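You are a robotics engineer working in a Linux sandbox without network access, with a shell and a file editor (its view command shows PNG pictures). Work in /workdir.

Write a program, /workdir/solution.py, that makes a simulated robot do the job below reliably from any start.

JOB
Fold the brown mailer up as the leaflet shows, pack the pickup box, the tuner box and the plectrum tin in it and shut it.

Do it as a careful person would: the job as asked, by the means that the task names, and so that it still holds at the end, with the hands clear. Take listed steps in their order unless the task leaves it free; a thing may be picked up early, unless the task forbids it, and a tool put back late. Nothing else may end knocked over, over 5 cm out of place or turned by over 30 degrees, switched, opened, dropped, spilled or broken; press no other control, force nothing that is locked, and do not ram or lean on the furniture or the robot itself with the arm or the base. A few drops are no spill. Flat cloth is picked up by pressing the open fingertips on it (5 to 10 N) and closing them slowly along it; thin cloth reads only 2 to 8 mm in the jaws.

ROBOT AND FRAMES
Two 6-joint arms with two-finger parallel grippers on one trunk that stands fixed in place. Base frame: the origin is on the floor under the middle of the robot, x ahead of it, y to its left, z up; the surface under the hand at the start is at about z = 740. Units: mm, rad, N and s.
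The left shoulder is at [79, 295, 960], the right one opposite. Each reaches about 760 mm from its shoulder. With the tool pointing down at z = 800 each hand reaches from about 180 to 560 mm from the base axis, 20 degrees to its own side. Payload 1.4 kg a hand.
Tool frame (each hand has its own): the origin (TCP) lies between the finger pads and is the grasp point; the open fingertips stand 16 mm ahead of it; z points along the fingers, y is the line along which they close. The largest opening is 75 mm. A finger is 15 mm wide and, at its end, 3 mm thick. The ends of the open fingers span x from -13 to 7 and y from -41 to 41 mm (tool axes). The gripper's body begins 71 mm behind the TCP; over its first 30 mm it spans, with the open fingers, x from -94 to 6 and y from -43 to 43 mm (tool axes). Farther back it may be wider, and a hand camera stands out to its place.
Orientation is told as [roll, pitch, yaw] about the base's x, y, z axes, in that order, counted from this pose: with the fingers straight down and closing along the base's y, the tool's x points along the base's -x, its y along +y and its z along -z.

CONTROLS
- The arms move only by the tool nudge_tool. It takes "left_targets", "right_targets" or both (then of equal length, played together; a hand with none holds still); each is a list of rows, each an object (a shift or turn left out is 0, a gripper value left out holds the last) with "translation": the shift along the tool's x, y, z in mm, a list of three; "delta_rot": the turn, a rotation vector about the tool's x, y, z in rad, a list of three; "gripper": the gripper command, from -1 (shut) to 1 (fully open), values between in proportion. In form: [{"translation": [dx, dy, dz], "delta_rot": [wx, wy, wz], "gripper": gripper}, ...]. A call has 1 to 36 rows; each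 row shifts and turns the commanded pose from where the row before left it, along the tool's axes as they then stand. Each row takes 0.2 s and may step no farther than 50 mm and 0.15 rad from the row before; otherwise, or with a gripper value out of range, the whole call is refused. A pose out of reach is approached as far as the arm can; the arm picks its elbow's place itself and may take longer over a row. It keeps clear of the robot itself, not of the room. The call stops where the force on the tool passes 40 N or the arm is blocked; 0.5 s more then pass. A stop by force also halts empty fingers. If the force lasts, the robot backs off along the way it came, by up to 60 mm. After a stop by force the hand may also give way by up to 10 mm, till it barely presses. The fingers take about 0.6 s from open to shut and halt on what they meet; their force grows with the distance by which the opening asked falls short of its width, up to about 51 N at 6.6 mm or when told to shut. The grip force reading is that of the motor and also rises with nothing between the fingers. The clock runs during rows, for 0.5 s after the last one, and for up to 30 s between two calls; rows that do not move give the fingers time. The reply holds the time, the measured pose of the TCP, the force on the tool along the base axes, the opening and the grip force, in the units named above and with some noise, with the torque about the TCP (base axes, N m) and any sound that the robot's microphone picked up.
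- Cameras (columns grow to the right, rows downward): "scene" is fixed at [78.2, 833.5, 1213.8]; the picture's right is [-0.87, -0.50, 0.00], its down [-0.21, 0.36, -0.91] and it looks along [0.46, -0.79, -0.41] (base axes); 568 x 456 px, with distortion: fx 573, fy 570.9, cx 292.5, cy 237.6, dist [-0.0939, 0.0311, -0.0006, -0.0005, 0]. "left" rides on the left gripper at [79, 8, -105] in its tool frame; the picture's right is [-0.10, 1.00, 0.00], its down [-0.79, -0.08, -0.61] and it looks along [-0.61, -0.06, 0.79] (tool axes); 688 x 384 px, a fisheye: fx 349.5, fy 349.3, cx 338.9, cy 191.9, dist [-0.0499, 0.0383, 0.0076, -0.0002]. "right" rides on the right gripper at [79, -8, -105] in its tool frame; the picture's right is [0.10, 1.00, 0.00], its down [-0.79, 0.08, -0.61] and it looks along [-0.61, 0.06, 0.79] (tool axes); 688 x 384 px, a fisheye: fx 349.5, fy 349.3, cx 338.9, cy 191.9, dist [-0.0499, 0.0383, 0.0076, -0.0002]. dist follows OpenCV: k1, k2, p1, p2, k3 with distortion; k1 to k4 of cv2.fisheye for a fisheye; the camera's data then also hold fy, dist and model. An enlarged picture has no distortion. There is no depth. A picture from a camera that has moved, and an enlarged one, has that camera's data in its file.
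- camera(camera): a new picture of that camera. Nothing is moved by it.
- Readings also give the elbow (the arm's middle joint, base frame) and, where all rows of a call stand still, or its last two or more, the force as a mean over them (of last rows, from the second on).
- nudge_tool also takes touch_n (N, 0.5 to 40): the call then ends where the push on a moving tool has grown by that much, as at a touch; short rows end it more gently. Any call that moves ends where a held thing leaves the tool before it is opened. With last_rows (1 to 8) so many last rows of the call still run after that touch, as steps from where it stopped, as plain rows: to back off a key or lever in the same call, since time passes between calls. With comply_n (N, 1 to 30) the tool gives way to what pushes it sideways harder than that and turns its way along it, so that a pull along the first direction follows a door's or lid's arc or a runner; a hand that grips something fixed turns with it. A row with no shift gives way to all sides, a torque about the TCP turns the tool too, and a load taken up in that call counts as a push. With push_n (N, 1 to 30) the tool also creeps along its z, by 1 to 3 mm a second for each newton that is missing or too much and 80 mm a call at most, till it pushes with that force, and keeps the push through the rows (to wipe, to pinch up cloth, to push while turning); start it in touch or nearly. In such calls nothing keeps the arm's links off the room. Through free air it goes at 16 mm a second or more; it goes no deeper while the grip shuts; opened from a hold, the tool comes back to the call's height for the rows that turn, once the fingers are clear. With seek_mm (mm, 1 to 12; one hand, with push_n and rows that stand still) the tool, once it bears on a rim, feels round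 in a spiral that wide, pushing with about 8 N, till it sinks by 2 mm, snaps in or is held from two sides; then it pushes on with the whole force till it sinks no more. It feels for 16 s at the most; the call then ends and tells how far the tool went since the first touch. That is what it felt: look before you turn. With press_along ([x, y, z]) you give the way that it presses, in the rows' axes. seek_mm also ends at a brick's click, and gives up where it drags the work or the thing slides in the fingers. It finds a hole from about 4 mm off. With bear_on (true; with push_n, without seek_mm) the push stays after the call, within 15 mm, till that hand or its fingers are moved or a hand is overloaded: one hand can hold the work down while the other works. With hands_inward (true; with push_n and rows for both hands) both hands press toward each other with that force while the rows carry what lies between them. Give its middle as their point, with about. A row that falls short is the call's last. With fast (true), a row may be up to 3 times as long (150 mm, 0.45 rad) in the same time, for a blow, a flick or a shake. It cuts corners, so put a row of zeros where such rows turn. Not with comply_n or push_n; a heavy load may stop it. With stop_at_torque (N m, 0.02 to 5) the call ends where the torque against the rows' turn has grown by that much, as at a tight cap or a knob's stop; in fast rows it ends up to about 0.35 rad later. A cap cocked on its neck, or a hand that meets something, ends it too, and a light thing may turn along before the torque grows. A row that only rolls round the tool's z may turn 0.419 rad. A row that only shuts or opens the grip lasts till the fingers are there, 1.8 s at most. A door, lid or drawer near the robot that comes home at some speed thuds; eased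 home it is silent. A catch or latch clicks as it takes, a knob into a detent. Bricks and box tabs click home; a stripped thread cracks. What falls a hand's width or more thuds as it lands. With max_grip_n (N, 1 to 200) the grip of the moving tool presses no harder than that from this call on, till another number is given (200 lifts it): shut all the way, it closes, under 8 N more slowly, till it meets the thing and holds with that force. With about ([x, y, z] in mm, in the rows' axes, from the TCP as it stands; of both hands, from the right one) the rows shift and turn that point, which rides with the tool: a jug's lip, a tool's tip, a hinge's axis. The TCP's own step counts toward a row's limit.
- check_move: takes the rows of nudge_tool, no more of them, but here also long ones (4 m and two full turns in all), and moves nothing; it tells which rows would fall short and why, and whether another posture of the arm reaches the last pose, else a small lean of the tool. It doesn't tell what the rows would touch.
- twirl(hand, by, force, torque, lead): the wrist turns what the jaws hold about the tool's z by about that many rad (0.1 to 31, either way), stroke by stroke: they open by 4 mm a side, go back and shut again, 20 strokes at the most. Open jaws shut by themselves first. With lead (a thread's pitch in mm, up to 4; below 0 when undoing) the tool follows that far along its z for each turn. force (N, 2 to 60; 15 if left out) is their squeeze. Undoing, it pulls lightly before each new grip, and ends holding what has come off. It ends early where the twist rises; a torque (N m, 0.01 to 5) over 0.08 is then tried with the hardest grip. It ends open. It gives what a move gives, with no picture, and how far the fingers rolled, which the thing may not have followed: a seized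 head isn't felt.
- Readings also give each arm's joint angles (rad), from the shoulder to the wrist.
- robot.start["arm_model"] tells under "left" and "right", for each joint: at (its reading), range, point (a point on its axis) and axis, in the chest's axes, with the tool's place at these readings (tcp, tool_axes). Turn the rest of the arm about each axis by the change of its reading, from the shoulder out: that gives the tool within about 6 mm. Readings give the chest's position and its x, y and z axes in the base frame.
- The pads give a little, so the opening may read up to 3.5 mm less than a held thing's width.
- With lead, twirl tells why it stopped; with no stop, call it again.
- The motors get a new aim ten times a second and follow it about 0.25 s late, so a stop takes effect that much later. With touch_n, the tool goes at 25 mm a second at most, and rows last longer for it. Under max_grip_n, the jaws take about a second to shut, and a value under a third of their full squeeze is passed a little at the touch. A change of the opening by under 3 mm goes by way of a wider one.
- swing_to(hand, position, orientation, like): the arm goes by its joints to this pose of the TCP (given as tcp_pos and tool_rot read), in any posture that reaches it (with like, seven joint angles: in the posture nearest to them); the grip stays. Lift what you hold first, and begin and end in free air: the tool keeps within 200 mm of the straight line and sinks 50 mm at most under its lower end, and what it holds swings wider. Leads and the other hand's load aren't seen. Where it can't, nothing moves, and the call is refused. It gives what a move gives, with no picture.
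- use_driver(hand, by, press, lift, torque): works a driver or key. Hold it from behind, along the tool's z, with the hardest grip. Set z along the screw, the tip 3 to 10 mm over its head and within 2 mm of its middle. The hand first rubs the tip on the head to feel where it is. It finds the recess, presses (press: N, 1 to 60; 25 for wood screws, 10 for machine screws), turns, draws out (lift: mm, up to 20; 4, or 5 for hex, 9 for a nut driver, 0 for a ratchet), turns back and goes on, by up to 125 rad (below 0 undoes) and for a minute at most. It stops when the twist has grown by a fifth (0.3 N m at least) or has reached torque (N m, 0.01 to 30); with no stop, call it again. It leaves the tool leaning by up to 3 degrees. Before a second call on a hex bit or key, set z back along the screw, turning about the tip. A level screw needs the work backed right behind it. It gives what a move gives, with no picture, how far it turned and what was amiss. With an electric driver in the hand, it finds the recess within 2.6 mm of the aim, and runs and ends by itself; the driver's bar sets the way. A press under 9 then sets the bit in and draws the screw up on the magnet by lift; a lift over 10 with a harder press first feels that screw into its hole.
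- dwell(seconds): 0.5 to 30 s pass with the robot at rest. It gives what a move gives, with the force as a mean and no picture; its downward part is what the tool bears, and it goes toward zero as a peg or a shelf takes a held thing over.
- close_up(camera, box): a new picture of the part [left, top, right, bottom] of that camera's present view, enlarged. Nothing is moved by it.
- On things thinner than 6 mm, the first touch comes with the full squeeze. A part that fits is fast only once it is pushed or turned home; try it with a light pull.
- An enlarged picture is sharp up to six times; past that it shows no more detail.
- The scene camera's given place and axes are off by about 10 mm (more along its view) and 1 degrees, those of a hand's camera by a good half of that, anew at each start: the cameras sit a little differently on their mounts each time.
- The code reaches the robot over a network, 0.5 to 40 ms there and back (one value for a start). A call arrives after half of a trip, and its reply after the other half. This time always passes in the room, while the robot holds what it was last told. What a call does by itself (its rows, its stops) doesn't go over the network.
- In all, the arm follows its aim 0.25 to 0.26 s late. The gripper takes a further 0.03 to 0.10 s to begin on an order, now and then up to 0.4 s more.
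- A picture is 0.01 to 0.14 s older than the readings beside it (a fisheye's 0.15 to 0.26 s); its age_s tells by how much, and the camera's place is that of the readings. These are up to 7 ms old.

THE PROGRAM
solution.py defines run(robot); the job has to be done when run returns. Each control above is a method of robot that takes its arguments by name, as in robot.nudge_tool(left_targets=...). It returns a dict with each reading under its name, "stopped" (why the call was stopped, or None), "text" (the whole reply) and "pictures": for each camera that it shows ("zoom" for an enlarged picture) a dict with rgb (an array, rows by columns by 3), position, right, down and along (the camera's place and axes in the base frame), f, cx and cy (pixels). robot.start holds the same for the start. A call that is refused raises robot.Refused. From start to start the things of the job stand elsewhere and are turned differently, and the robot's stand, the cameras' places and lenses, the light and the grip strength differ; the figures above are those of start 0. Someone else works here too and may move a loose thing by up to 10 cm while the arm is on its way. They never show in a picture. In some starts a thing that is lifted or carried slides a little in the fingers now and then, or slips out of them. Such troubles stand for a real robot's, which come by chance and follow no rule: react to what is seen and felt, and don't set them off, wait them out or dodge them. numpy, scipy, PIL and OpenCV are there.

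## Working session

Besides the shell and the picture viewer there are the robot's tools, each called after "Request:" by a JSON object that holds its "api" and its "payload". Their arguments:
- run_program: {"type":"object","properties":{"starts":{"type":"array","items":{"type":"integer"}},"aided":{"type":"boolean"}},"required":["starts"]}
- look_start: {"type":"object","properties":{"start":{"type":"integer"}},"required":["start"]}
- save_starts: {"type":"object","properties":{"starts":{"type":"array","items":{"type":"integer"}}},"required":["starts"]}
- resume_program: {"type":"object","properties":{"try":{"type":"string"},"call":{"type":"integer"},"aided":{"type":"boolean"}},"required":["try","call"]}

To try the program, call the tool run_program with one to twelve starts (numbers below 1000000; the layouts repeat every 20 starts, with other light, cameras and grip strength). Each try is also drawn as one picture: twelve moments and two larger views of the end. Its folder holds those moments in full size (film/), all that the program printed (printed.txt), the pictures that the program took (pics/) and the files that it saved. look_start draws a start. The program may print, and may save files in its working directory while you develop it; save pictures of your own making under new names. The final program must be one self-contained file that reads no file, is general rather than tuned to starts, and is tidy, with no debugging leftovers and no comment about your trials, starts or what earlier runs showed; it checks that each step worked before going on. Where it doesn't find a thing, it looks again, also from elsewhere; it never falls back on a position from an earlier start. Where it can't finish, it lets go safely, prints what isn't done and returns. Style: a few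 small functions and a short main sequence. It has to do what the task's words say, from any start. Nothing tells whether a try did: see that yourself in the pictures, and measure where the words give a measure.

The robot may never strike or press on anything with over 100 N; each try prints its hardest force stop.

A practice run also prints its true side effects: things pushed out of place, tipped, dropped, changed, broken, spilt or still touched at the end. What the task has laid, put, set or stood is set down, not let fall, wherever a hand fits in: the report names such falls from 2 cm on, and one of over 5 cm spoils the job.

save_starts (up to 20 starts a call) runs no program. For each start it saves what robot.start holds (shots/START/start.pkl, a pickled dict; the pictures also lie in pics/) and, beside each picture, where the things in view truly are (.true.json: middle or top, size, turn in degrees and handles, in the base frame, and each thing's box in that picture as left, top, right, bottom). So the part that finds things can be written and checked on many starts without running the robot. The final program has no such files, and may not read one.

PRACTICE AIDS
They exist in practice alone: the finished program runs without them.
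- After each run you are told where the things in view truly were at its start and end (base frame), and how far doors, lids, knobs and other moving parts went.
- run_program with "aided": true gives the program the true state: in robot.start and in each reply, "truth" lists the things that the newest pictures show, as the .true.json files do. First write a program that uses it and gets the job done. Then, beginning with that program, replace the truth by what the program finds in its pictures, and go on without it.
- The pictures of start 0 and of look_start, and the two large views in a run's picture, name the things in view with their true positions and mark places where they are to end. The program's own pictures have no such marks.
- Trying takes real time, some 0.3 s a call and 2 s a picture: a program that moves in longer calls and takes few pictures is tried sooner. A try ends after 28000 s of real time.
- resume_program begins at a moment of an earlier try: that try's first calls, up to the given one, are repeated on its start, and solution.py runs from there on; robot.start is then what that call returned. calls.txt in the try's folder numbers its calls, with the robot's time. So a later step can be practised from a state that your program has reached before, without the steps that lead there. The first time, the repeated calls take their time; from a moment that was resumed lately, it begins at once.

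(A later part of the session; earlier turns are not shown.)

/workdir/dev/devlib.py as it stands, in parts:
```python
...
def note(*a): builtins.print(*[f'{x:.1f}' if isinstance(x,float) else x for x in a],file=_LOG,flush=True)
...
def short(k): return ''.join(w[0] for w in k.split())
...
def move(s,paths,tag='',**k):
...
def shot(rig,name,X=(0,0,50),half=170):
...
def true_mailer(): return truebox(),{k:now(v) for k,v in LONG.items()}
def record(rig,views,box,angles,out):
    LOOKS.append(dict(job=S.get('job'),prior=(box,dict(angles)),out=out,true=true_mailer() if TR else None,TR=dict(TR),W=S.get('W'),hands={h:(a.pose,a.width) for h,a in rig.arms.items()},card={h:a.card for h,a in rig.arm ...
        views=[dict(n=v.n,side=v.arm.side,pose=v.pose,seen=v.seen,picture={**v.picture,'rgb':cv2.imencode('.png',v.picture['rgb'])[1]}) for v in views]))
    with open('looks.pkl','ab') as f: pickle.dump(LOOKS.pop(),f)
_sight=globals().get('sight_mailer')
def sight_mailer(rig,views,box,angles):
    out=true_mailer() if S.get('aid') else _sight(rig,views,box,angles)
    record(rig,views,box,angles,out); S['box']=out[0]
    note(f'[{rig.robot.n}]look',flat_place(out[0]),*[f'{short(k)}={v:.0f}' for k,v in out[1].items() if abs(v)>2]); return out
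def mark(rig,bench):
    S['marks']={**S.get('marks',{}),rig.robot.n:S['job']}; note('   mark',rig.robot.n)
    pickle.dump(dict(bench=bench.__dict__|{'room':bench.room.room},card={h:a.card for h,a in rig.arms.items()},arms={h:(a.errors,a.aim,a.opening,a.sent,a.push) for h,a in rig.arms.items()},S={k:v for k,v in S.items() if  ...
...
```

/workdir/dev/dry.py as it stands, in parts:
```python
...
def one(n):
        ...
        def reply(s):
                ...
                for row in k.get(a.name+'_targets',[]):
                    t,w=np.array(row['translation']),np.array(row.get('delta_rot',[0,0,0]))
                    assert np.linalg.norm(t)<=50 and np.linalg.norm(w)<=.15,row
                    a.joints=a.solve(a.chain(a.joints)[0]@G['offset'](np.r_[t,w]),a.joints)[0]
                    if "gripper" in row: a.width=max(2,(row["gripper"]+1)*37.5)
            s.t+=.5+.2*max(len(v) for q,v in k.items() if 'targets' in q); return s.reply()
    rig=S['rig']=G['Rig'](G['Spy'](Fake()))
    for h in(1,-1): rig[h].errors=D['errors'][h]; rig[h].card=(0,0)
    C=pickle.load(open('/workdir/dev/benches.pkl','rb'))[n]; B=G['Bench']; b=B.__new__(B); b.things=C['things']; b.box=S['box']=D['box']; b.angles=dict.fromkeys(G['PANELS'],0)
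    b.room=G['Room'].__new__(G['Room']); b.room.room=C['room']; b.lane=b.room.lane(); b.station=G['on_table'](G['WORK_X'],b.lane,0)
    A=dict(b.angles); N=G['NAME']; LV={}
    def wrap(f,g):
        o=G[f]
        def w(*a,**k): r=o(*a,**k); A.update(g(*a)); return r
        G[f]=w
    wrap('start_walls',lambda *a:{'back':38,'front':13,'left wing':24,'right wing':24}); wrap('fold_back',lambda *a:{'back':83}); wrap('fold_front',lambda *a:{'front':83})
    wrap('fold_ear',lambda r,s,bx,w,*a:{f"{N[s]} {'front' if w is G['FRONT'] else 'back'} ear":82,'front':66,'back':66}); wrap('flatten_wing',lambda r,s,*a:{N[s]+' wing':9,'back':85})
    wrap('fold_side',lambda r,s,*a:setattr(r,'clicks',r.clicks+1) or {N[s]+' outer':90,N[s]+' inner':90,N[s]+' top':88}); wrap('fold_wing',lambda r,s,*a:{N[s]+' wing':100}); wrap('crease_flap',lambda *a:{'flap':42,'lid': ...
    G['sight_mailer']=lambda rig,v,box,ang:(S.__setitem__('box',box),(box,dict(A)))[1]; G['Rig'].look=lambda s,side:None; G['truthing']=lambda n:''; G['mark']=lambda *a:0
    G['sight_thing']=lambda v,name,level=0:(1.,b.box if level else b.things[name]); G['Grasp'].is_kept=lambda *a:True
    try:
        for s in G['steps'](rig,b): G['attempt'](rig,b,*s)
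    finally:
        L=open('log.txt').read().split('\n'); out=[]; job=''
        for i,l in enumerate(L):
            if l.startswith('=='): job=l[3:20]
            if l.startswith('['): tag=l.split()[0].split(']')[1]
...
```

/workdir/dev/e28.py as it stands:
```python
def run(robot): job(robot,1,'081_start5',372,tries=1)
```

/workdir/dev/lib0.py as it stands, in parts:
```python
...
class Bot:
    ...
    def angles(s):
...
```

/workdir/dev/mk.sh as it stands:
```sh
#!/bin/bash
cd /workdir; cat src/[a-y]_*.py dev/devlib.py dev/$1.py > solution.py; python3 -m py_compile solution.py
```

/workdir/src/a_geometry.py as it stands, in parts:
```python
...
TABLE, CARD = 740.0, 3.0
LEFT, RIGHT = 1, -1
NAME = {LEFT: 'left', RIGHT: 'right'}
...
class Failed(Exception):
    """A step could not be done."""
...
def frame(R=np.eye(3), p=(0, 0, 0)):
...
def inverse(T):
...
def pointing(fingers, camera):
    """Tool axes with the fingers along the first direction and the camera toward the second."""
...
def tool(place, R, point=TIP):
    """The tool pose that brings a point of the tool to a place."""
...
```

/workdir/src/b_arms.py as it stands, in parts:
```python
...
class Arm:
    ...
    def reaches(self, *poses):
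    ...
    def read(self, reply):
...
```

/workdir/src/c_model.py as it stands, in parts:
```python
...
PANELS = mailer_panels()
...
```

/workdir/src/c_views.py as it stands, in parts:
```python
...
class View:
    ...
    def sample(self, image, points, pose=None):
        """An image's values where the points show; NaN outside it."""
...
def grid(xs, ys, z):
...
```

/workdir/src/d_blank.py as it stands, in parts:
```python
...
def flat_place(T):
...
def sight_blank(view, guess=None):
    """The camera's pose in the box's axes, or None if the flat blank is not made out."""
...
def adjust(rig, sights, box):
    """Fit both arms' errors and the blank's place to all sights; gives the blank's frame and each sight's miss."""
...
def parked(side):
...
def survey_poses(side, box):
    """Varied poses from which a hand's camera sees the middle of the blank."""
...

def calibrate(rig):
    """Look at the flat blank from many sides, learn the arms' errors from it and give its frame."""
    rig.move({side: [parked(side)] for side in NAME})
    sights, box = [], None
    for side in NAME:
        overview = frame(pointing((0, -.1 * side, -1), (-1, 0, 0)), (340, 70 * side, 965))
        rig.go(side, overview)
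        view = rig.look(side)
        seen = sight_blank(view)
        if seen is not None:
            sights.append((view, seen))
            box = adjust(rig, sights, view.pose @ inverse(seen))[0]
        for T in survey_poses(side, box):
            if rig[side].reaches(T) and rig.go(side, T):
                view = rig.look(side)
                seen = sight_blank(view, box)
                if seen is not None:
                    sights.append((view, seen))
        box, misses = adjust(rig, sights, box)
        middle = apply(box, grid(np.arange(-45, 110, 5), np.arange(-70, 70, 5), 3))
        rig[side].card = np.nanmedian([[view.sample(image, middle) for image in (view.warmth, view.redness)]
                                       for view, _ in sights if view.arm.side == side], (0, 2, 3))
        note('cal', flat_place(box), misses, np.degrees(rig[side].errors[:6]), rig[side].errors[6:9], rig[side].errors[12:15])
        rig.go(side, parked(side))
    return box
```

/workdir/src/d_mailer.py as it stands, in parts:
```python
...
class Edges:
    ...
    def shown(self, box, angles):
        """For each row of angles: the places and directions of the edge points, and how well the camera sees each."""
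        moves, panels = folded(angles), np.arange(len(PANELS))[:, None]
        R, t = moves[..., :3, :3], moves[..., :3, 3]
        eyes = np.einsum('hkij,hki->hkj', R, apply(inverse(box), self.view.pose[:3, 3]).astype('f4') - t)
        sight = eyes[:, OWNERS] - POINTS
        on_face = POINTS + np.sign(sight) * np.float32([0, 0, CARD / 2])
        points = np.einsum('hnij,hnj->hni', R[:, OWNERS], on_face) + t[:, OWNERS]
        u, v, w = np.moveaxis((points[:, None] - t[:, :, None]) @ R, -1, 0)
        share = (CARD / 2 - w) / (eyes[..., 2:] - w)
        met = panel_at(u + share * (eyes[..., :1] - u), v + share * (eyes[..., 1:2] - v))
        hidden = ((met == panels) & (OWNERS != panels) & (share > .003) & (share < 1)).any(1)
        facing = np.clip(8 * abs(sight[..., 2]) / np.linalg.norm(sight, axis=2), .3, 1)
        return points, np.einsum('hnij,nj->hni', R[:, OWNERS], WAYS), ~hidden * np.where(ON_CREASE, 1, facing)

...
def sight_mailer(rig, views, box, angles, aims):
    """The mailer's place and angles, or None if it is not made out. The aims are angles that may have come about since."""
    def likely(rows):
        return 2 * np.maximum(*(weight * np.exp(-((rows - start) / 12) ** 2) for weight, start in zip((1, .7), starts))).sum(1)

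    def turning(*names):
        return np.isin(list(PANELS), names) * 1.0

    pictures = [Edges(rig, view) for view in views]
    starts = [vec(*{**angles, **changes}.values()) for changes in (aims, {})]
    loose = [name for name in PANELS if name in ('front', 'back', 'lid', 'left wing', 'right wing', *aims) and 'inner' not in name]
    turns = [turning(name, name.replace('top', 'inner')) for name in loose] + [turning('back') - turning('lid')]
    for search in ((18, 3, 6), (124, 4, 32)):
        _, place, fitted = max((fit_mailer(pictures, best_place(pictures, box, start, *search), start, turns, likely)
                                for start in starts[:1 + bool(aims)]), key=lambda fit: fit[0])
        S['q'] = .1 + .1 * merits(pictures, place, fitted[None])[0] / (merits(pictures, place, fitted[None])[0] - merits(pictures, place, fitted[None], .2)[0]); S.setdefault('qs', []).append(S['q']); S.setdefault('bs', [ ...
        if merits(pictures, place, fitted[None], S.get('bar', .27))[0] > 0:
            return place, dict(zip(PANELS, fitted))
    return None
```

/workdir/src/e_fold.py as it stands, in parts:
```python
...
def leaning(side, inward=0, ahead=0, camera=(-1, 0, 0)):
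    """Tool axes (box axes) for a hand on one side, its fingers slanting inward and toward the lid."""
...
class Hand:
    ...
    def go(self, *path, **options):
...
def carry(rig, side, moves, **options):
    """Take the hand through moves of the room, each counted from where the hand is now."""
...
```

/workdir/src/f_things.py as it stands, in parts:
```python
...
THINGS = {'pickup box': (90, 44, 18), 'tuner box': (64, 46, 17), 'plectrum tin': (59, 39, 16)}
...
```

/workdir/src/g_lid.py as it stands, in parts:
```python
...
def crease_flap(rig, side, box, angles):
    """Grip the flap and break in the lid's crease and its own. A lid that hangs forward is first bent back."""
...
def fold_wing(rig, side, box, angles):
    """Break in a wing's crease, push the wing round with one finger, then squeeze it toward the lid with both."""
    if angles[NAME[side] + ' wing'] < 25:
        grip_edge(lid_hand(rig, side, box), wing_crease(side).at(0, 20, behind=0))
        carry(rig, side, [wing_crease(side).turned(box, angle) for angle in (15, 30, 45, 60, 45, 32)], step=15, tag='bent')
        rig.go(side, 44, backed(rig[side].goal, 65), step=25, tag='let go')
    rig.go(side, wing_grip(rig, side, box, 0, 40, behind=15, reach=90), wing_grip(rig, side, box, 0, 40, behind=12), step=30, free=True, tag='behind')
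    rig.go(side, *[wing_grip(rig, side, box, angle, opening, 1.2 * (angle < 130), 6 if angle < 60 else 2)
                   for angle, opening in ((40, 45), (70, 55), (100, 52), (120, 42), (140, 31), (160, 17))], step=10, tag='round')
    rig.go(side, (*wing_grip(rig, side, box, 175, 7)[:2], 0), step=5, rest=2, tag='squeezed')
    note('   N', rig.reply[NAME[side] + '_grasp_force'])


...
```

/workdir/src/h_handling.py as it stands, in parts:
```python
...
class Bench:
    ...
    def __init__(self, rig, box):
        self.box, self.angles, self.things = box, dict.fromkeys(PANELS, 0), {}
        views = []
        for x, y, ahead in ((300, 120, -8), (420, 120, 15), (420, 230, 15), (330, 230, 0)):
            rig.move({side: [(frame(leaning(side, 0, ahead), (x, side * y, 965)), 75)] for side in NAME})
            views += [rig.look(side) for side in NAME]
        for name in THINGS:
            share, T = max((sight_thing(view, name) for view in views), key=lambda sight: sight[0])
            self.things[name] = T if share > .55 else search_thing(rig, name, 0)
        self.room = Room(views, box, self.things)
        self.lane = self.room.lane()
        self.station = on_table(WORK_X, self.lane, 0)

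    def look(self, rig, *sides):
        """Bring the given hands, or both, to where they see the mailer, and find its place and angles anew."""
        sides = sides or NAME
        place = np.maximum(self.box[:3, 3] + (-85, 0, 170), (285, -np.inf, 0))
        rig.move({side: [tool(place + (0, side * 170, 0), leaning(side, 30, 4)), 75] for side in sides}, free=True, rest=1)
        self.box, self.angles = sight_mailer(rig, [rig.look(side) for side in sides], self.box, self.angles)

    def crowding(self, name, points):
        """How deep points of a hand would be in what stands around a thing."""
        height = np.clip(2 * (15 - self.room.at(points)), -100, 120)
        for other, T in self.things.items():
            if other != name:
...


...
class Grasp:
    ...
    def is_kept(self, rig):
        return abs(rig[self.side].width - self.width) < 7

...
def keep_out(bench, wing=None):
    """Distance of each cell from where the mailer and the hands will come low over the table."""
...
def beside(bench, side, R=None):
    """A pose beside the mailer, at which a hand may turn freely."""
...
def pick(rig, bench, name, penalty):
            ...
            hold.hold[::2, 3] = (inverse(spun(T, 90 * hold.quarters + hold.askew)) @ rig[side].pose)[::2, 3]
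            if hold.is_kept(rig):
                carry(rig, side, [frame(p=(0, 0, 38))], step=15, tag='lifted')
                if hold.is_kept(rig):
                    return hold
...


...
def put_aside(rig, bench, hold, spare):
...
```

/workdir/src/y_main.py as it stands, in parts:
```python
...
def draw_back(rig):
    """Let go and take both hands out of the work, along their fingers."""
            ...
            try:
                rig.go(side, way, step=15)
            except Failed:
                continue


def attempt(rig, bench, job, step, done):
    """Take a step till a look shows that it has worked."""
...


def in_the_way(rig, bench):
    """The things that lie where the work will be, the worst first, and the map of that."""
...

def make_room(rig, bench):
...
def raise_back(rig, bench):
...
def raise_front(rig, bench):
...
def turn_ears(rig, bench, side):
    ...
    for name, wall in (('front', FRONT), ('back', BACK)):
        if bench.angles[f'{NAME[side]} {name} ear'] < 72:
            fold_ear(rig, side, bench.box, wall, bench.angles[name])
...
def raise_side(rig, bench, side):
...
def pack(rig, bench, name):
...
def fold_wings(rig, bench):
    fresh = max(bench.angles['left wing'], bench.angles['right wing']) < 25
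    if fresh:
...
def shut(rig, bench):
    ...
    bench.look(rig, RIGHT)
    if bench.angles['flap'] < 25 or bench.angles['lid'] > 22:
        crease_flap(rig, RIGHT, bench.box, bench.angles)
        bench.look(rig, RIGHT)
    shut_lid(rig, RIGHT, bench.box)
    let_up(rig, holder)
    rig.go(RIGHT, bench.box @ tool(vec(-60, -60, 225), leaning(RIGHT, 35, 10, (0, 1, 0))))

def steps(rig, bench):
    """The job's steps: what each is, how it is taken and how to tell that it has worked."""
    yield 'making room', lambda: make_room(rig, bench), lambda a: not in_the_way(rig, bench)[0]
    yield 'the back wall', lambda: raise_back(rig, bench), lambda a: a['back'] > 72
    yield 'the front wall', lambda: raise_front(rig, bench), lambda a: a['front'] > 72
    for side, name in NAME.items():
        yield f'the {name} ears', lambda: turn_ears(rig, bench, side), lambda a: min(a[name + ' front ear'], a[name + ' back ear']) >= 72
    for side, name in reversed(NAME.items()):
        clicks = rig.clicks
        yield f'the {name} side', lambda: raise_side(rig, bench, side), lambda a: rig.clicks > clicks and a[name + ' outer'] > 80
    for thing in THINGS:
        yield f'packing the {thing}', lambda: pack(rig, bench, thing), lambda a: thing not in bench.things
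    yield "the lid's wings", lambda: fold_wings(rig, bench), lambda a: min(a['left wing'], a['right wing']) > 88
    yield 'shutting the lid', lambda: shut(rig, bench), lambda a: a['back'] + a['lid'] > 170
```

```bash
cd /workdir; cat dev/ed.py; dev/py - <<'E'
def sub(f,a,b):
    f='src/'+f+'.py'; s=open(f).read(); assert s.count(a)==1,(f,a,s.count(a)); open(f,'w').write(s.replace(a,b))
sub('d_mailer',"S.get('bar', .27)","S.get('bar', .24)")
sub('d_mailer',"share = (CARD / 2 - w) / (eyes[..., 2:] - w)","share = (CARD / 2 - w) / (eyes[..., 2:] - w + 1e-9)")
s=open('src/d_blank.py').read()
s=s[:s.index('def calibrate(')]+'''def find_blank(rig, side):
    """Look for the flat blank from one place after another; gives the view and the camera's pose in the box's axes."""
    for x, y, inward, ahead in ((340, 70, .1, 0), (300, 0, 0, -.15), (400, 150, .3, .2), (330, 200, .1, 0), (400, 0, .2, .2)):
        rig.go(side, frame(pointing((ahead, -inward * side, -1), (-1, 0, 0)), (x, y * side, 965)))
        view = rig.look(side)
        seen = sight_blank(view)
        if seen is not None:
            rig.go(side, parked(side))
            return view, seen
    raise Failed('the flat mailer is not to be seen')


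def survey(rig, side, box):
    """Sights of the flat blank from many sides, which also tell the card's colour in this camera."""
    sights = []
    for T in survey_poses(side, box):
        if rig[side].reaches(T) and rig.go(side, T):
            view = rig.look(side)
            sights.append((view, sight_blank(view, box)))
    rig.go(side, parked(side))
    return [(view, seen) for view, seen in sights if seen is not None]


def calibrate(rig):
    """Learn the arms' errors and the card's colour from the flat blank, and give its frame. The sights must all agree."""
    rig.move({side: [parked(side)] for side in NAME})
    middle = grid(np.arange(-45, 110, 5), np.arange(-70, 70, 5), CARD)
    for _ in range(3):
        sights = [find_blank(rig, side) for side in NAME]
        box = sights[0][0].pose @ inverse(sights[0][1])
        for side in NAME:
            box = adjust(rig, sights, box)[0]
            sights += survey(rig, side, box)
            rig[side].card = np.nanmedian([[view.sample(image, middle, seen) for image in (view.warmth, view.redness)]
                                           for view, seen in sights if view.arm.side == side], (0, 2, 3))
        box, misses = adjust(rig, sights, box)
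        note('cal', flat_place(box), misses, np.degrees(rig[side].errors[:6]), rig[side].errors[6:9], rig[side].errors[12:15])
        if misses.max() < 5:
            return box
        for arm in rig.arms.values():
            arm.errors = np.zeros(18)
    raise Failed('the sights of the flat mailer do not agree')


'''
s=s.replace('"""Sights of the flat blank from many sides, which also tell the card\'s colour in this camera."""','"""Sights of the flat blank from many sides."""')
open('src/d_blank.py','w').write(s)
s=open('src/h_handling.py').read()
i,j=s.index('    def look(self, rig, *sides)'),s.index('    def crowding')
s=s[:i]+'''    def look(self, rig, *sides, aims=()):
        """Find the mailer's place and angles anew with the given hands, or both; from elsewhere if need be."""
        sides = sides or NAME
        for back, out, up, inward in ((85, 170, 170, 30), (85, 135, 215, 20), (45, 215, 195, 38)):
            place = np.maximum(self.box[:3, 3] + (-back, 0, up), (285, -np.inf, 0))
            rig.move({side: [tool(place + (0, side * out, 0), leaning(side, inward, 4)), 75] for side in sides}, free=True, rest=1)
            seen = sight_mailer(rig, [rig.look(side) for side in sides], self.box, self.angles, dict(aims))
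            if seen:
                self.box, self.angles = seen
                return
        raise Failed('the mailer is not to be seen')

'''+s[j:]
s=s.replace("self.box, self.angles, self.things = box, dict.fromkeys(PANELS, 0), {}","self.box, self.angles, self.things, self.hold = box, dict.fromkeys(PANELS, 0), {}, None")
open('src/h_handling.py','w').write(s)
sub('h_handling',"""            if hold.is_kept(rig):
                carry(rig, side, [frame(p=(0, 0, 38))], step=15, tag='lifted')""","""            if hold.is_kept(rig):
                bench.hold = hold
                carry(rig, side, [frame(p=(0, 0, 38))], step=15, tag='lifted')""")
sub('h_handling',"""        return abs(rig[self.side].width - self.width) < 7""","""        return rig[self.side].opening == 0 and abs(rig[self.side].width - self.width) < 7""")
s=open('src/y_main.py').read()
i,j=s.index('def attempt('),s.index('def in_the_way')
s=s[:i]+'''def recover(rig, bench):
    """After trouble, put down a thing that is still held, and draw back."""
    hold = bench.hold
    if hold and hold.is_kept(rig):
        with suppress(Failed):
            here = rig[hold.side].goal
            rig.go(hold.side, frame(p=(0, 0, max(0, TABLE + 120 - here[2, 3]))) @ here, beside(bench, hold.side), step=15)
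            put_aside(rig, bench, hold, keep_out(bench))
    draw_back(rig)


def attempt(rig, bench, job, step, aims, done):
    """Take a step till a look shows that it has worked."""
    for count in range(S.get('tries', 4)):
        note('==', job, count, rig.reply['time_s']); S['job'] = job; mark(rig, bench)
        try:
            step()
        except Failed as trouble:
            note('TROUBLE', str(trouble)[:150]); shot(rig, 'trouble', (0, 0, 70), 190)
            recover(rig, bench)
        bench.look(rig, aims=aims)
        if done(bench.angles):
            return
    raise Failed(job)


'''+s[j:]
s=s[:s.index('def steps(')]+'''def steps(rig, bench):
    """The job's steps: what each is, how it is taken, the angles that it aims at and how to tell that it has worked."""
    yield 'making room', lambda: make_room(rig, bench), {}, lambda a: not in_the_way(rig, bench)[0]
    yield 'the back wall', lambda: raise_back(rig, bench), {'back': 85}, lambda a: a['back'] > 70
    yield 'the front wall', lambda: raise_front(rig, bench), {'front': 82}, lambda a: a['front'] > 70
    for side, name in NAME.items():
        ears = {name + ' front ear': 94, name + ' back ear': 86}
        yield f'the {name} ears', lambda: turn_ears(rig, bench, side), ears, lambda a: min(map(a.get, ears)) > 68
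    for side, name in reversed(NAME.items()):
        wall, clicks = {f'{name} {part}': 90 for part in ('outer', 'top', 'inner')}, rig.clicks
        yield f'the {name} side', lambda: raise_side(rig, bench, side), wall, lambda a: rig.clicks > clicks and a[name + ' outer'] > 78
    for thing in THINGS:
        yield f'packing the {thing}', lambda: pack(rig, bench, thing), {}, lambda a: thing not in bench.things
    wings = {'left wing': 104, 'right wing': 104}
    yield "the lid's wings", lambda: fold_wings(rig, bench), wings, lambda a: min(map(a.get, wings)) > 86
    yield 'shutting the lid', lambda: shut(rig, bench), {'lid': 91, 'flap': 87}, lambda a: a['back'] + a['lid'] > 170
'''
open('src/y_main.py','w').write(s)
sub('y_main',"""step=15)
        bench.look(rig)
    fold_back""","""step=15)
        bench.look(rig, aims={'back': 35, 'front': 14})
    fold_back""")
sub('y_main',"ear'] < 72:","ear'] <= 68:")
sub('y_main',"bench.angles['right wing']) < 25","bench.angles['right wing']) < 45")
sub('g_lid',"+ ' wing'] < 25:","+ ' wing'] < 45:")
sub('y_main',"""    if bench.angles['flap'] < 25 or bench.angles['lid'] > 22:
        crease_flap(rig, RIGHT, bench.box, bench.angles)
        bench.look(rig, RIGHT)
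""","""    crease_flap(rig, RIGHT, bench.box, bench.angles)
    bench.angles.update(lid=8, flap=43)
    bench.look(rig, RIGHT)
""")
s=open('dev/devlib.py').read()
i,j=s.index("def sight_mailer(rig"),s.index("def mark(")
s=s[:i]+'''def sight_mailer(rig,views,box,angles,aims):
    S['qs']=[]; out=_sight(rig,views,box,angles,aims); S['aims']=aims
    record(rig,views,box,angles,out)
    if not out: note(f'[{rig.robot.n}]look NOT SEEN',S['qs']); return out
    err=[]
    if TR:
        b,a=true_mailer(); err=['| err',flat_place(inverse(b)@out[0]),*[f'{short(k)}:{v:.0f}' for k,v in a.items() if abs(v-out[1][k])>8]]
    S['box']=out[0]
    note(f'[{rig.robot.n}]look',flat_place(out[0]),*['q%.0f'%(q*100) for q in S['qs']],*[f'{short(k)}={v:.0f}' for k,v in out[1].items() if abs(v-angles[k])>2.5],*err); return out
'''+s[j:]
s=s.replace("dict(job=S.get('job'),","dict(job=S.get('job'),aims=S.get('aims'),")
open('dev/devlib.py','w').write(s)
s=open('dev/dry.py').read()
s=s.replace("lambda rig,v,box,ang:(S","lambda rig,v,box,ang,aims:(S").replace("b.things=C['things'];","b.things=C['things']; b.hold=None;")
open('dev/dry.py','w').write(s)
E
echo "def run(robot): job(robot,0,tries=3)" > dev/e28.py; dev/mk.sh e28; export OMP_NUM_THREADS=1 OPENBLAS_NUM_THREADS=1; (python3 dev/dry.py 0 1 2 > /tmp/d1 2>&1 &  python3 dev/dry.py 9 13 14 >/tmp/d2 2>&1; wait); cat /tmp/d1 /tmp/d2; cat dev/br.sh
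```

```text
def sub(p,a,b,n=1):
    p='/workdir/'+p; s=open(p).read(); assert a in s,(p,a); open(p,'w').write(s.replace(a,b) if n==0 else s.replace(a,b,n))
def cut(p,a,b,new=''):
    p='/workdir/'+p; s=open(p).read(); i=s.index(a); j=s.index(b,i+1) if b else len(s); open(p,'w').write(s[:i]+new+s[j:])
0 lane 90 t 809 calls 276 the right side/around:r5; the right side/flat:r9; the right side/off:r8; the lid's/?:l8; the lid's/?:l5; the lid's/?:l17; the lid's/behind:l6
1 lane -35 t 839 calls 299 the right side/around:r6; shutting the/c126:r10
2 lane 90 t 814 calls 278 the back wall/?:r14; the back wall/pinch:r11; the right side/around:r8; the right side/flat:r12; the right side/off:r11; the lid's/?:l10; the lid's/?:l6; the lid's/?:l18; the lid's/behind:l7
9 lane 75 t 822 calls 288 the right side/flat:r6; the right side/off:r5; the lid's/?:l10
13 lane -70 t 852 calls 300 the right side/around:r11; the lid's/gripped:r8; shutting the/bear:r7; shutting the/c126:r9
14 lane -10 t 812 calls 277 shutting the/c126:r10
#!/bin/bash
# br.sh run : brief of all starts
cd /workdir; for d in $(ls -dv runs/$1_start*); do echo "${d#runs/}: $(grep -E '^==|TROUBLE|FAILED|DONE' $d/log.txt | sed -E 's/^== (the )?//; s/ 0 [0-9.]+$//; s/ ([1-3]) [0-9.]+$/ #\1/' | cut -c1-${W:-110} | paste -sd'|')"; done
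```

```bash
cd /workdir; dev/py - <<'E'
from ed import *
sub('src/y_main.py',"""    bench.angles.update(lid=8, flap=43)
    bench.look(rig, RIGHT)
""","""    bench.look(rig, RIGHT, aims={'lid': 8, 'flap': 43})
""")
E
dev/mk.sh e28
```

```text
(no output)
```

Request:
{"api": "run_program", "payload": {"starts": [60,61,62,63,65,69,71,72,75,76,77,79], "aided": true}}

```text
start 60: the program crashed; ended at 121 s after 88 calls; force stops 0; side effects: none; picture: runs/086_start60/film.png
truly, at the start (base frame, mm): brown mailer middle [378.0, 131.0, 741.0], turned -112.0 degrees; pickup box middle [510.0, 378.0, 749.0], turned -94.0 degrees; brown mailer inside top [382.0, 129.0, 743.0], turned -112.0 degrees; tuner box middle [480.0, -163.0, 748.0], turned -37.0 degrees; plectrum tin middle [357.0, -183.0, 748.0], turned -171.0 degrees; brown mailer right inner wall middle [304.0, -51.0, 741.0], turned to -0.0 degrees (shut 90.0, open 0.0); brown mailer left front ear middle [341.0, 262.0, 741.0], turned to -0.0 degrees (shut 90.0, open 0.0); brown mailer right wall top middle [318.0, -17.0, 741.0], turned to -0.0 degrees (shut 90.0, open 0.0); brown mailer front wall middle [299.0, 163.0, 741.0], turned to 0.0 degrees (shut 90.0, open 0.0); brown mailer right outer wall middle [332.0, 17.0, 741.0], turned to 0.0 degrees (shut 90.0, open 0.0); brown mailer right front ear middle [260.0, 63.0, 741.0], turned to -0.0 degrees (shut 90.0, open 0.0); brown mailer left outer wall middle [425.0, 244.0, 741.0], turned to -0.0 degrees (shut 90.0, open 0.0); brown mailer left wall top middle [439.0, 279.0, 741.0], turned to -0.0 degrees (shut 90.0, open 0.0); brown mailer right back ear middle [415.0, -1.0, 741.0], turned to 0.0 degrees (shut 90.0, open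 0.0); brown mailer left inner wall middle [453.0, 312.0, 741.0], turned to -0.0 degrees (shut 90.0, open 0.0); brown mailer left back ear middle [497.0, 198.0, 741.0], turned to 0.0 degrees (shut 90.0, open 0.0)
truly, at the end (base frame, mm): brown mailer middle [378.0, 131.0, 741.0], turned -112.0 degrees; pickup box middle [510.0, 378.0, 749.0], turned -94.0 degrees; brown mailer inside top [382.0, 129.0, 743.0], turned -112.0 degrees; tuner box middle [480.0, -163.0, 748.0], turned -37.0 degrees; plectrum tin middle [577.0, -167.0, 748.0], turned 180.0 degrees; brown mailer right inner wall middle [304.0, -51.0, 741.0], turned to -0.0 degrees (shut 90.0, open 0.0); brown mailer right wall top middle [318.0, -17.0, 741.0], turned to -0.0 degrees (shut 90.0, open 0.0); brown mailer left front ear middle [341.0, 262.0, 741.0], turned to -0.0 degrees (shut 90.0, open 0.0); brown mailer right outer wall middle [332.0, 17.0, 741.0], turned to 0.0 degrees (shut 90.0, open 0.0); brown mailer right front ear middle [260.0, 63.0, 741.0], turned to -0.0 degrees (shut 90.0, open 0.0); brown mailer right back ear middle [415.0, -1.0, 741.0], turned to 0.0 degrees (shut 90.0, open 0.0); brown mailer left outer wall middle [425.0, 244.0, 741.0], turned to -0.0 degrees (shut 90.0, open 0.0); brown mailer front wall middle [299.0, 163.0, 741.0], turned to 0.0 degrees (shut 90.0, open 0.0); brown mailer left wall top middle [439.0, 279.0, 741.0], turned to -0.0 degrees (shut 90.0, open 0.0); brown mailer left inner wall middle [453.0, 312.0, 741.0], turned to -0.0 degrees (shut 90.0, open 0.0); brown mailer right lid wing middle [496.0, -28.0, 741.0], turned to 0.0 degrees (shut 90.0, open 0.0)
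truly, parts that move: brown mailer right inner wall turns from 90 (shut) to 0 (open) degrees: -0 at the start, -0 to -0 on the way, -0 at the end; brown mailer left front ear turns from 90 (shut) to 0 (open) degrees: -0 at the start, -0 to -0 on the way, -0 at the end; brown mailer right wall top turns from 90 (shut) to 0 (open) degrees: -0 at the start, -0 to -0 on the way, -0 at the end; brown mailer front wall turns from 90 (shut) to 0 (open) degrees: 0 at the start, 0 to 0 on the way, 0 at the end; brown mailer right outer wall turns from 90 (shut) to 0 (open) degrees: 0 at the start, 0 to 0 on the way, 0 at the end; brown mailer right front ear turns from 90 (shut) to 0 (open) degrees: -0 at the start, -0 to -0 on the way, -0 at the end; brown mailer left outer wall turns from 90 (shut) to 0 (open) degrees: -0 at the start, -0 to -0 on the way, -0 at the end; brown mailer left wall top turns from 90 (shut) to 0 (open) degrees: -0 at the start, -0 to -0 on the way, -0 at the end
Traceback (most recent call last):
  File "solution.py", line 1799, in run
    def run(robot): job(robot,0,tries=3)
                    ~~~^^^^^^^^^^^^^^^^^
  File "solution.py", line 1795, in job
    skip=None; attempt(rig,bench,*st)
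               ~~~~~~~^^^^^^^^^^^^^^^
  File "solution.py", line 1513, in attempt
    note('==', job, count, rig.reply['time_s']); S['job'] = job; mark(rig, bench)
                                                                 ~~~~^^^^^^^^^^^^
  File "solution.py", line 1779, in mark
    pickle.dump(dict(bench=bench.__dict__|{'room':bench.room.room},card={h:a.card for h,a in rig.arms.items()},arms={h:(a.errors,a.aim,a.opening,a.sent,a.push) for h,a in rig.arms.items()},S={k:v for k,v in S.items() if k not in('hist','rig')},TR=dict(TR)),open(f'mark{rig.robot.n}.pkl','wb'))
    ~~~~~~~~~~~^^^^^^^^^^^^^^^^^^^^^^^^^^^^^^^^^^^^^^^^^^^^^^^^^^^^^^^^^^^^^^^^^^^^^^^^^^^^^^^^^^^^^^^^^^^^^^^^^^^^^^^^^^^^^^^^^^^^^^^^^^^^^^^^^^^^^^^^^^^^^^^^^^^^^^^^^^^^^^^^^^^^^^^^^^^^^^^^^^^^^^^^^^^^^^^^^^^^^^^^^^^^^^^^^^^^^^^^^^^^^^^^^^^^^^^^^^^^^^^^^^^^^^^^^^^^^^^^^^^^^^^^^^^^^^^^^^^^^^
_pickle.PicklingError: Can't pickle <class '<run_path>.Grasp'>: import of module '<run_path>' failed

start 61: the program crashed; ended at 182 s after 133 calls; force stops 0; side effects: none; picture: runs/086_start61/film.png
truly, at the start (base frame, mm): brown mailer middle [295.0, -7.0, 741.0], turned -94.0 degrees; pickup box middle [431.0, 192.0, 749.0], turned -141.0 degrees; brown mailer inside top [299.0, -8.0, 743.0], turned -94.0 degrees; tuner box middle [381.0, -296.0, 748.0], turned -81.0 degrees; plectrum tin middle [508.0, -230.0, 748.0], turned -123.0 degrees; brown mailer right inner wall middle [280.0, -203.0, 741.0], turned to -0.0 degrees (shut 90.0, open 0.0); brown mailer right wall top middle [283.0, -167.0, 741.0], turned to -0.0 degrees (shut 90.0, open 0.0); brown mailer right back ear middle [370.0, -121.0, 741.0], turned to 0.0 degrees (shut 90.0, open 0.0); brown mailer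 right outer wall middle [286.0, -130.0, 741.0], turned to -0.0 degrees (shut 90.0, open 0.0); brown mailer left front ear middle [219.0, 106.0, 741.0], turned to -0.0 degrees (shut 90.0, open 0.0); brown mailer left outer wall middle [304.0, 115.0, 741.0], turned to -0.0 degrees (shut 90.0, open 0.0); brown mailer front wall middle [210.0, -1.0, 741.0], turned to 0.0 degrees (shut 90.0, open 0.0); brown mailer right lid wing middle [455.0, -122.0, 741.0], turned to 0.0 degrees (shut 90.0, open 0.0); brown mailer left wall top middle [306.0, 152.0, 741.0], turned to -0.0 degrees (shut 90.0, open 0.0); brown mailer right front ear middle [203.0, -109.0, 741.0], turned to -0.0 degrees (shut 90.0, open 0.0); brown mailer left back ear middle [386.0, 94.0, 741.0], turned to 0.0 degrees (shut 90.0, open 0.0)
truly, at the end (base frame, mm): brown mailer middle [295.0, -7.0, 741.0], turned -94.0 degrees; pickup box middle [490.0, 206.0, 749.0], turned 180.0 degrees; brown mailer inside top [299.0, -8.0, 743.0], turned -94.0 degrees; tuner box middle [468.0, -320.0, 748.0], turned 180.0 degrees; plectrum tin middle [366.0, -353.0, 748.0], turned -180.0 degrees; brown mailer right inner wall middle [280.0, -203.0, 741.0], turned to -0.0 degrees (shut 90.0, open 0.0); brown mailer right wall top middle [283.0, -167.0, 741.0], turned to -0.0 degrees (shut 90.0, open 0.0); brown mailer left inner wall middle [309.0, 188.0, 741.0], turned to -0.0 degrees (shut 90.0, open 0.0); brown mailer left wall top middle [306.0, 152.0, 741.0], turned to -0.0 degrees (shut 90.0, open 0.0); brown mailer right outer wall middle [286.0, -130.0, 741.0], turned to -0.0 degrees (shut 90.0, open 0.0); brown mailer left outer wall middle [304.0, 115.0, 741.0], turned to -0.0 degrees (shut 90.0, open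 0.0); brown mailer left front ear middle [219.0, 106.0, 741.0], turned to -0.0 degrees (shut 90.0, open 0.0); brown mailer right front ear middle [203.0, -109.0, 741.0], turned to -0.0 degrees (shut 90.0, open 0.0); brown mailer right back ear middle [370.0, -121.0, 741.0], turned to 0.0 degrees (shut 90.0, open 0.0); brown mailer left back ear middle [386.0, 94.0, 741.0], turned to 0.0 degrees (shut 90.0, open 0.0); brown mailer front wall middle [210.0, -1.0, 741.0], turned to 0.0 degrees (shut 90.0, open 0.0)
truly, parts that move: brown mailer right inner wall turns from 90 (shut) to 0 (open) degrees: -0 at the start, -0 to -0 on the way, -0 at the end; brown mailer right wall top turns from 90 (shut) to 0 (open) degrees: -0 at the start, -0 to -0 on the way, -0 at the end; brown mailer right back ear turns from 90 (shut) to 0 (open) degrees: 0 at the start, 0 to 0 on the way, 0 at the end; brown mailer right outer wall turns from 90 (shut) to 0 (open) degrees: -0 at the start, -0 to -0 on the way, -0 at the end; brown mailer left front ear turns from 90 (shut) to 0 (open) degrees: -0 at the start, -0 to -0 on the way, -0 at the end; brown mailer left outer wall turns from 90 (shut) to 0 (open) degrees: -0 at the start, -0 to -0 on the way, -0 at the end; brown mailer front wall turns from 90 (shut) to 0 (open) degrees: 0 at the start, 0 to 0 on the way, 0 at the end; brown mailer right lid wing turns from 90 (shut) to 0 (open) degrees: 0 at the start, 0 to 0 on the way, 0 at the end
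Traceback (most recent call last):
  File "solution.py", line 1799, in run
    def run(robot): job(robot,0,tries=3)
                    ~~~^^^^^^^^^^^^^^^^^
  File "solution.py", line 1795, in job
    skip=None; attempt(rig,bench,*st)
               ~~~~~~~^^^^^^^^^^^^^^^
  File "solution.py", line 1513, in attempt
    note('==', job, count, rig.reply['time_s']); S['job'] = job; mark(rig, bench)
                                                                 ~~~~^^^^^^^^^^^^
  File "solution.py", line 1779, in mark
    pickle.dump(dict(bench=bench.__dict__|{'room':bench.room.room},card={h:a.card for h,a in rig.arms.items()},arms={h:(a.errors,a.aim,a.opening,a.sent,a.push) for h,a in rig.arms.items()},S={k:v for k,v in S.items() if k not in('hist','rig')},TR=dict(TR)),open(f'mark{rig.robot.n}.pkl','wb'))
    ~~~~~~~~~~~^^^^^^^^^^^^^^^^^^^^^^^^^^^^^^^^^^^^^^^^^^^^^^^^^^^^^^^^^^^^^^^^^^^^^^^^^^^^^^^^^^^^^^^^^^^^^^^^^^^^^^^^^^^^^^^^^^^^^^^^^^^^^^^^^^^^^^^^^^^^^^^^^^^^^^^^^^^^^^^^^^^^^^^^^^^^^^^^^^^^^^^^^^^^^^^^^^^^^^^^^^^^^^^^^^^^^^^^^^^^^^^^^^^^^^^^^^^^^^^^^^^^^^^^^^^^^^^^^^^^^^^^^^^^^^^^^^^^^^
_pickle.PicklingError: Can't pickle <class '<run_path>.Grasp'>: import of module '<run_path>' failed

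start 62: the program crashed; ended at 124 s after 94 calls; force stops 0; side effects: none; picture: runs/086_start62/film.png
truly, at the start (base frame, mm): brown mailer middle [373.0, 4.0, 741.0], turned -56.0 degrees; pickup box middle [605.0, 322.0, 749.0], turned 54.0 degrees; brown mailer inside top [376.0, 6.0, 743.0], turned -56.0 degrees; tuner box middle [588.0, -64.0, 748.0], turned -172.0 degrees; plectrum tin middle [637.0, -169.0, 748.0], turned 138.0 degrees; brown mailer left back ear middle [383.0, 140.0, 741.0], turned to 0.0 degrees (shut 90.0, open 0.0); brown mailer left wall top middle [284.0, 137.0, 741.0], turned to -0.0 degrees (shut 90.0, open 0.0); brown mailer left outer wall middle [305.0, 106.0, 741.0], turned to -0.0 degrees (shut 90.0, open 0.0); brown mailer left inner wall middle [264.0, 168.0, 741.0], turned to -0.0 degrees (shut 90.0, open 0.0); brown mailer left lid wing middle [457.0, 182.0, 741.0], turned to 0.0 degrees (shut 90.0, open 0.0); brown mailer back wall middle [444.0, 51.0, 741.0], turned to -0.0 degrees (shut 90.0, open 0.0); brown mailer left front ear middle [243.0, 47.0, 741.0], turned to -0.0 degrees (shut 90.0, open 0.0); brown mailer lid middle [514.0, 97.0, 741.0], turned to -0.0 degrees (shut 90.0, open 0.0); brown mailer right front ear middle [362.0, -132.0, 741.0], turned to -0.0 degrees (shut 90.0, open 0.0); brown mailer front wall middle [301.0, -43.0, 741.0], turned to 0.0 degrees (shut 90.0, open 0.0); brown mailer tuck flap middle [581.0, 142.0, 741.0], turned to -0.0 degrees (shut 90.0, open 0.0)
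truly, at the end (base frame, mm): brown mailer middle [373.0, 4.0, 741.0], turned -56.0 degrees; pickup box middle [605.0, 322.0, 749.0], turned 54.0 degrees; brown mailer inside top [376.0, 6.0, 743.0], turned -56.0 degrees; tuner box middle [561.0, -108.0, 748.0], turned 180.0 degrees; plectrum tin middle [637.0, -169.0, 748.0], turned 138.0 degrees; brown mailer left inner wall middle [264.0, 168.0, 741.0], turned to -0.0 degrees (shut 90.0, open 0.0); brown mailer left wall top middle [284.0, 137.0, 741.0], turned to -0.0 degrees (shut 90.0, open 0.0); brown mailer left outer wall middle [305.0, 106.0, 741.0], turned to -0.0 degrees (shut 90.0, open 0.0); brown mailer right front ear middle [362.0, -132.0, 741.0], turned to -0.0 degrees (shut 90.0, open 0.0); brown mailer left back ear middle [383.0, 140.0, 741.0], turned to 0.0 degrees (shut 90.0, open 0.0); brown mailer front wall middle [301.0, -43.0, 741.0], turned to 0.0 degrees (shut 90.0, open 0.0); red patch lead middle [334.0, -305.0, 743.0]; brown mailer left front ear middle [243.0, 47.0, 741.0], turned to -0.0 degrees (shut 90.0, open 0.0); red plug middle [433.0, -275.0, 747.0], turned -90.0 degrees; brown mailer left lid wing middle [457.0, 182.0, 741.0], turned to 0.0 degrees (shut 90.0, open 0.0); brown mailer right outer wall middle [440.0, -98.0, 741.0], turned to -0.0 degrees (shut 90.0, open 0.0)
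truly, parts that move: brown mailer left back ear turns from 90 (shut) to 0 (open) degrees: 0 at the start, 0 to 0 on the way, 0 at the end; brown mailer left wall top turns from 90 (shut) to 0 (open) degrees: -0 at the start, -0 to -0 on the way, -0 at the end; brown mailer left outer wall turns from 90 (shut) to 0 (open) degrees: -0 at the start, -0 to -0 on the way, -0 at the end; brown mailer left inner wall turns from 90 (shut) to 0 (open) degrees: -0 at the start, -0 to -0 on the way, -0 at the end; brown mailer left lid wing turns from 90 (shut) to 0 (open) degrees: 0 at the start, 0 to 0 on the way, 0 at the end; brown mailer back wall turns from 90 (shut) to 0 (open) degrees: -0 at the start, -0 to -0 on the way, -0 at the end; brown mailer left front ear turns from 90 (shut) to 0 (open) degrees: -0 at the start, -0 to -0 on the way, -0 at the end; brown mailer lid turns from 90 (shut) to 0 (open) degrees: -0 at the start, -0 to -0 on the way, -0 at the end
Traceback (most recent call last):
  File "solution.py", line 1799, in run
    def run(robot): job(robot,0,tries=3)
                    ~~~^^^^^^^^^^^^^^^^^
  File "solution.py", line 1795, in job
    skip=None; attempt(rig,bench,*st)
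               ~~~~~~~^^^^^^^^^^^^^^^
  File "solution.py", line 1513, in attempt
    note('==', job, count, rig.reply['time_s']); S['job'] = job; mark(rig, bench)
                                                                 ~~~~^^^^^^^^^^^^
  File "solution.py", line 1779, in mark
    pickle.dump(dict(bench=bench.__dict__|{'room':bench.room.room},card={h:a.card for h,a in rig.arms.items()},arms={h:(a.errors,a.aim,a.opening,a.sent,a.push) for h,a in rig.arms.items()},S={k:v for k,v in S.items() if k not in('hist','rig')},TR=dict(TR)),open(f'mark{rig.robot.n}.pkl','wb'))
    ~~~~~~~~~~~^^^^^^^^^^^^^^^^^^^^^^^^^^^^^^^^^^^^^^^^^^^^^^^^^^^^^^^^^^^^^^^^^^^^^^^^^^^^^^^^^^^^^^^^^^^^^^^^^^^^^^^^^^^^^^^^^^^^^^^^^^^^^^^^^^^^^^^^^^^^^^^^^^^^^^^^^^^^^^^^^^^^^^^^^^^^^^^^^^^^^^^^^^^^^^^^^^^^^^^^^^^^^^^^^^^^^^^^^^^^^^^^^^^^^^^^^^^^^^^^^^^^^^^^^^^^^^^^^^^^^^^^^^^^^^^^^^^^^^
_pickle.PicklingError: Can't pickle <class '<run_path>.Grasp'>: import of module '<run_path>' failed

start 63: the program crashed; ended at 182 s after 133 calls; force stops 0; side effects: none; picture: runs/086_start63/film.png
truly, at the start (base frame, mm): brown mailer middle [311.0, 18.0, 741.0], turned -112.0 degrees; pickup box middle [516.0, 202.0, 749.0], turned -166.0 degrees; brown mailer inside top [314.0, 17.0, 743.0], turned -112.0 degrees; tuner box middle [367.0, -304.0, 748.0], turned 29.0 degrees; plectrum tin middle [393.0, -217.0, 748.0], turned 9.0 degrees; brown mailer front wall middle [232.0, 50.0, 741.0], turned to 0.0 degrees (shut 90.0, open 0.0); brown mailer right back ear middle [348.0, -113.0, 741.0], turned to 0.0 degrees (shut 90.0, open 0.0); brown mailer right lid wing middle [429.0, -140.0, 741.0], turned to 0.0 degrees (shut 90.0, open 0.0); brown mailer left front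 ear middle [273.0, 150.0, 741.0], turned to -0.0 degrees (shut 90.0, open 0.0); brown mailer right wall top middle [250.0, -130.0, 741.0], turned to -0.0 degrees (shut 90.0, open 0.0); brown mailer right inner wall middle [237.0, -164.0, 741.0], turned to -0.0 degrees (shut 90.0, open 0.0); brown mailer left outer wall middle [357.0, 132.0, 741.0], turned to -0.0 degrees (shut 90.0, open 0.0); brown mailer right front ear middle [192.0, -50.0, 741.0], turned to -0.0 degrees (shut 90.0, open 0.0); brown mailer right outer wall middle [264.0, -95.0, 741.0], turned to -0.0 degrees (shut 90.0, open 0.0); brown mailer back wall middle [390.0, -14.0, 741.0], turned to -0.0 degrees (shut 90.0, open 0.0); brown mailer left wall top middle [371.0, 166.0, 741.0], turned to -0.0 degrees (shut 90.0, open 0.0)
truly, at the end (base frame, mm): brown mailer middle [311.0, 18.0, 741.0], turned -112.0 degrees; pickup box middle [514.0, 248.0, 749.0], turned 180.0 degrees; brown mailer inside top [314.0, 17.0, 743.0], turned -112.0 degrees; tuner box middle [575.0, -277.0, 748.0], turned 0.0 degrees; plectrum tin middle [477.0, -277.0, 748.0], turned 0.0 degrees; brown mailer right wall top middle [250.0, -130.0, 741.0], turned to -0.0 degrees (shut 90.0, open 0.0); brown mailer right inner wall middle [237.0, -164.0, 741.0], turned to -0.0 degrees (shut 90.0, open 0.0); brown mailer left front ear middle [273.0, 150.0, 741.0], turned to -0.0 degrees (shut 90.0, open 0.0); brown mailer right outer wall middle [264.0, -95.0, 741.0], turned to -0.0 degrees (shut 90.0, open 0.0); brown mailer right back ear middle [348.0, -113.0, 741.0], turned to 0.0 degrees (shut 90.0, open 0.0); brown mailer left wall top middle [371.0, 166.0, 741.0], turned to -0.0 degrees (shut 90.0, open 0.0); brown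 mailer left inner wall middle [384.0, 200.0, 741.0], turned to -0.0 degrees (shut 90.0, open 0.0); brown mailer left outer wall middle [357.0, 132.0, 741.0], turned to -0.0 degrees (shut 90.0, open 0.0); brown mailer right lid wing middle [429.0, -140.0, 741.0], turned to 0.0 degrees (shut 90.0, open 0.0); brown mailer right front ear middle [192.0, -50.0, 741.0], turned to -0.0 degrees (shut 90.0, open 0.0); brown mailer front wall middle [232.0, 50.0, 741.0], turned to 0.0 degrees (shut 90.0, open 0.0)
truly, parts that move: brown mailer front wall turns from 90 (shut) to 0 (open) degrees: 0 at the start, 0 to 0 on the way, 0 at the end; brown mailer right back ear turns from 90 (shut) to 0 (open) degrees: 0 at the start, 0 to 0 on the way, 0 at the end; brown mailer right lid wing turns from 90 (shut) to 0 (open) degrees: 0 at the start, 0 to 0 on the way, 0 at the end; brown mailer left front ear turns from 90 (shut) to 0 (open) degrees: -0 at the start, -0 to -0 on the way, -0 at the end; brown mailer right wall top turns from 90 (shut) to 0 (open) degrees: -0 at the start, -0 to -0 on the way, -0 at the end; brown mailer right inner wall turns from 90 (shut) to 0 (open) degrees: -0 at the start, -0 to -0 on the way, -0 at the end; brown mailer left outer wall turns from 90 (shut) to 0 (open) degrees: -0 at the start, -0 to -0 on the way, -0 at the end; brown mailer right front ear turns from 90 (shut) to 0 (open) degrees: -0 at the start, -0 to -0 on the way, -0 at the end
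Traceback (most recent call last):
  File "solution.py", line 1799, in run
    def run(robot): job(robot,0,tries=3)
                    ~~~^^^^^^^^^^^^^^^^^
  File "solution.py", line 1795, in job
    skip=None; attempt(rig,bench,*st)
               ~~~~~~~^^^^^^^^^^^^^^^
  File "solution.py", line 1513, in attempt
    note('==', job, count, rig.reply['time_s']); S['job'] = job; mark(rig, bench)
                                                                 ~~~~^^^^^^^^^^^^
  File "solution.py", line 1779, in mark
    pickle.dump(dict(bench=bench.__dict__|{'room':bench.room.room},card={h:a.card for h,a in rig.arms.items()},arms={h:(a.errors,a.aim,a.opening,a.sent,a.push) for h,a in rig.arms.items()},S={k:v for k,v in S.items() if k not in('hist','rig')},TR=dict(TR)),open(f'mark{rig.robot.n}.pkl','wb'))
    ~~~~~~~~~~~^^^^^^^^^^^^^^^^^^^^^^^^^^^^^^^^^^^^^^^^^^^^^^^^^^^^^^^^^^^^^^^^^^^^^^^^^^^^^^^^^^^^^^^^^^^^^^^^^^^^^^^^^^^^^^^^^^^^^^^^^^^^^^^^^^^^^^^^^^^^^^^^^^^^^^^^^^^^^^^^^^^^^^^^^^^^^^^^^^^^^^^^^^^^^^^^^^^^^^^^^^^^^^^^^^^^^^^^^^^^^^^^^^^^^^^^^^^^^^^^^^^^^^^^^^^^^^^^^^^^^^^^^^^^^^^^^^^^^^
_pickle.PicklingError: Can't pickle <class '<run_path>.Grasp'>: import of module '<run_path>' failed

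start 65: the program crashed; ended at 161 s after 115 calls; force stops 0; side effects: none; picture: runs/086_start65/film.png
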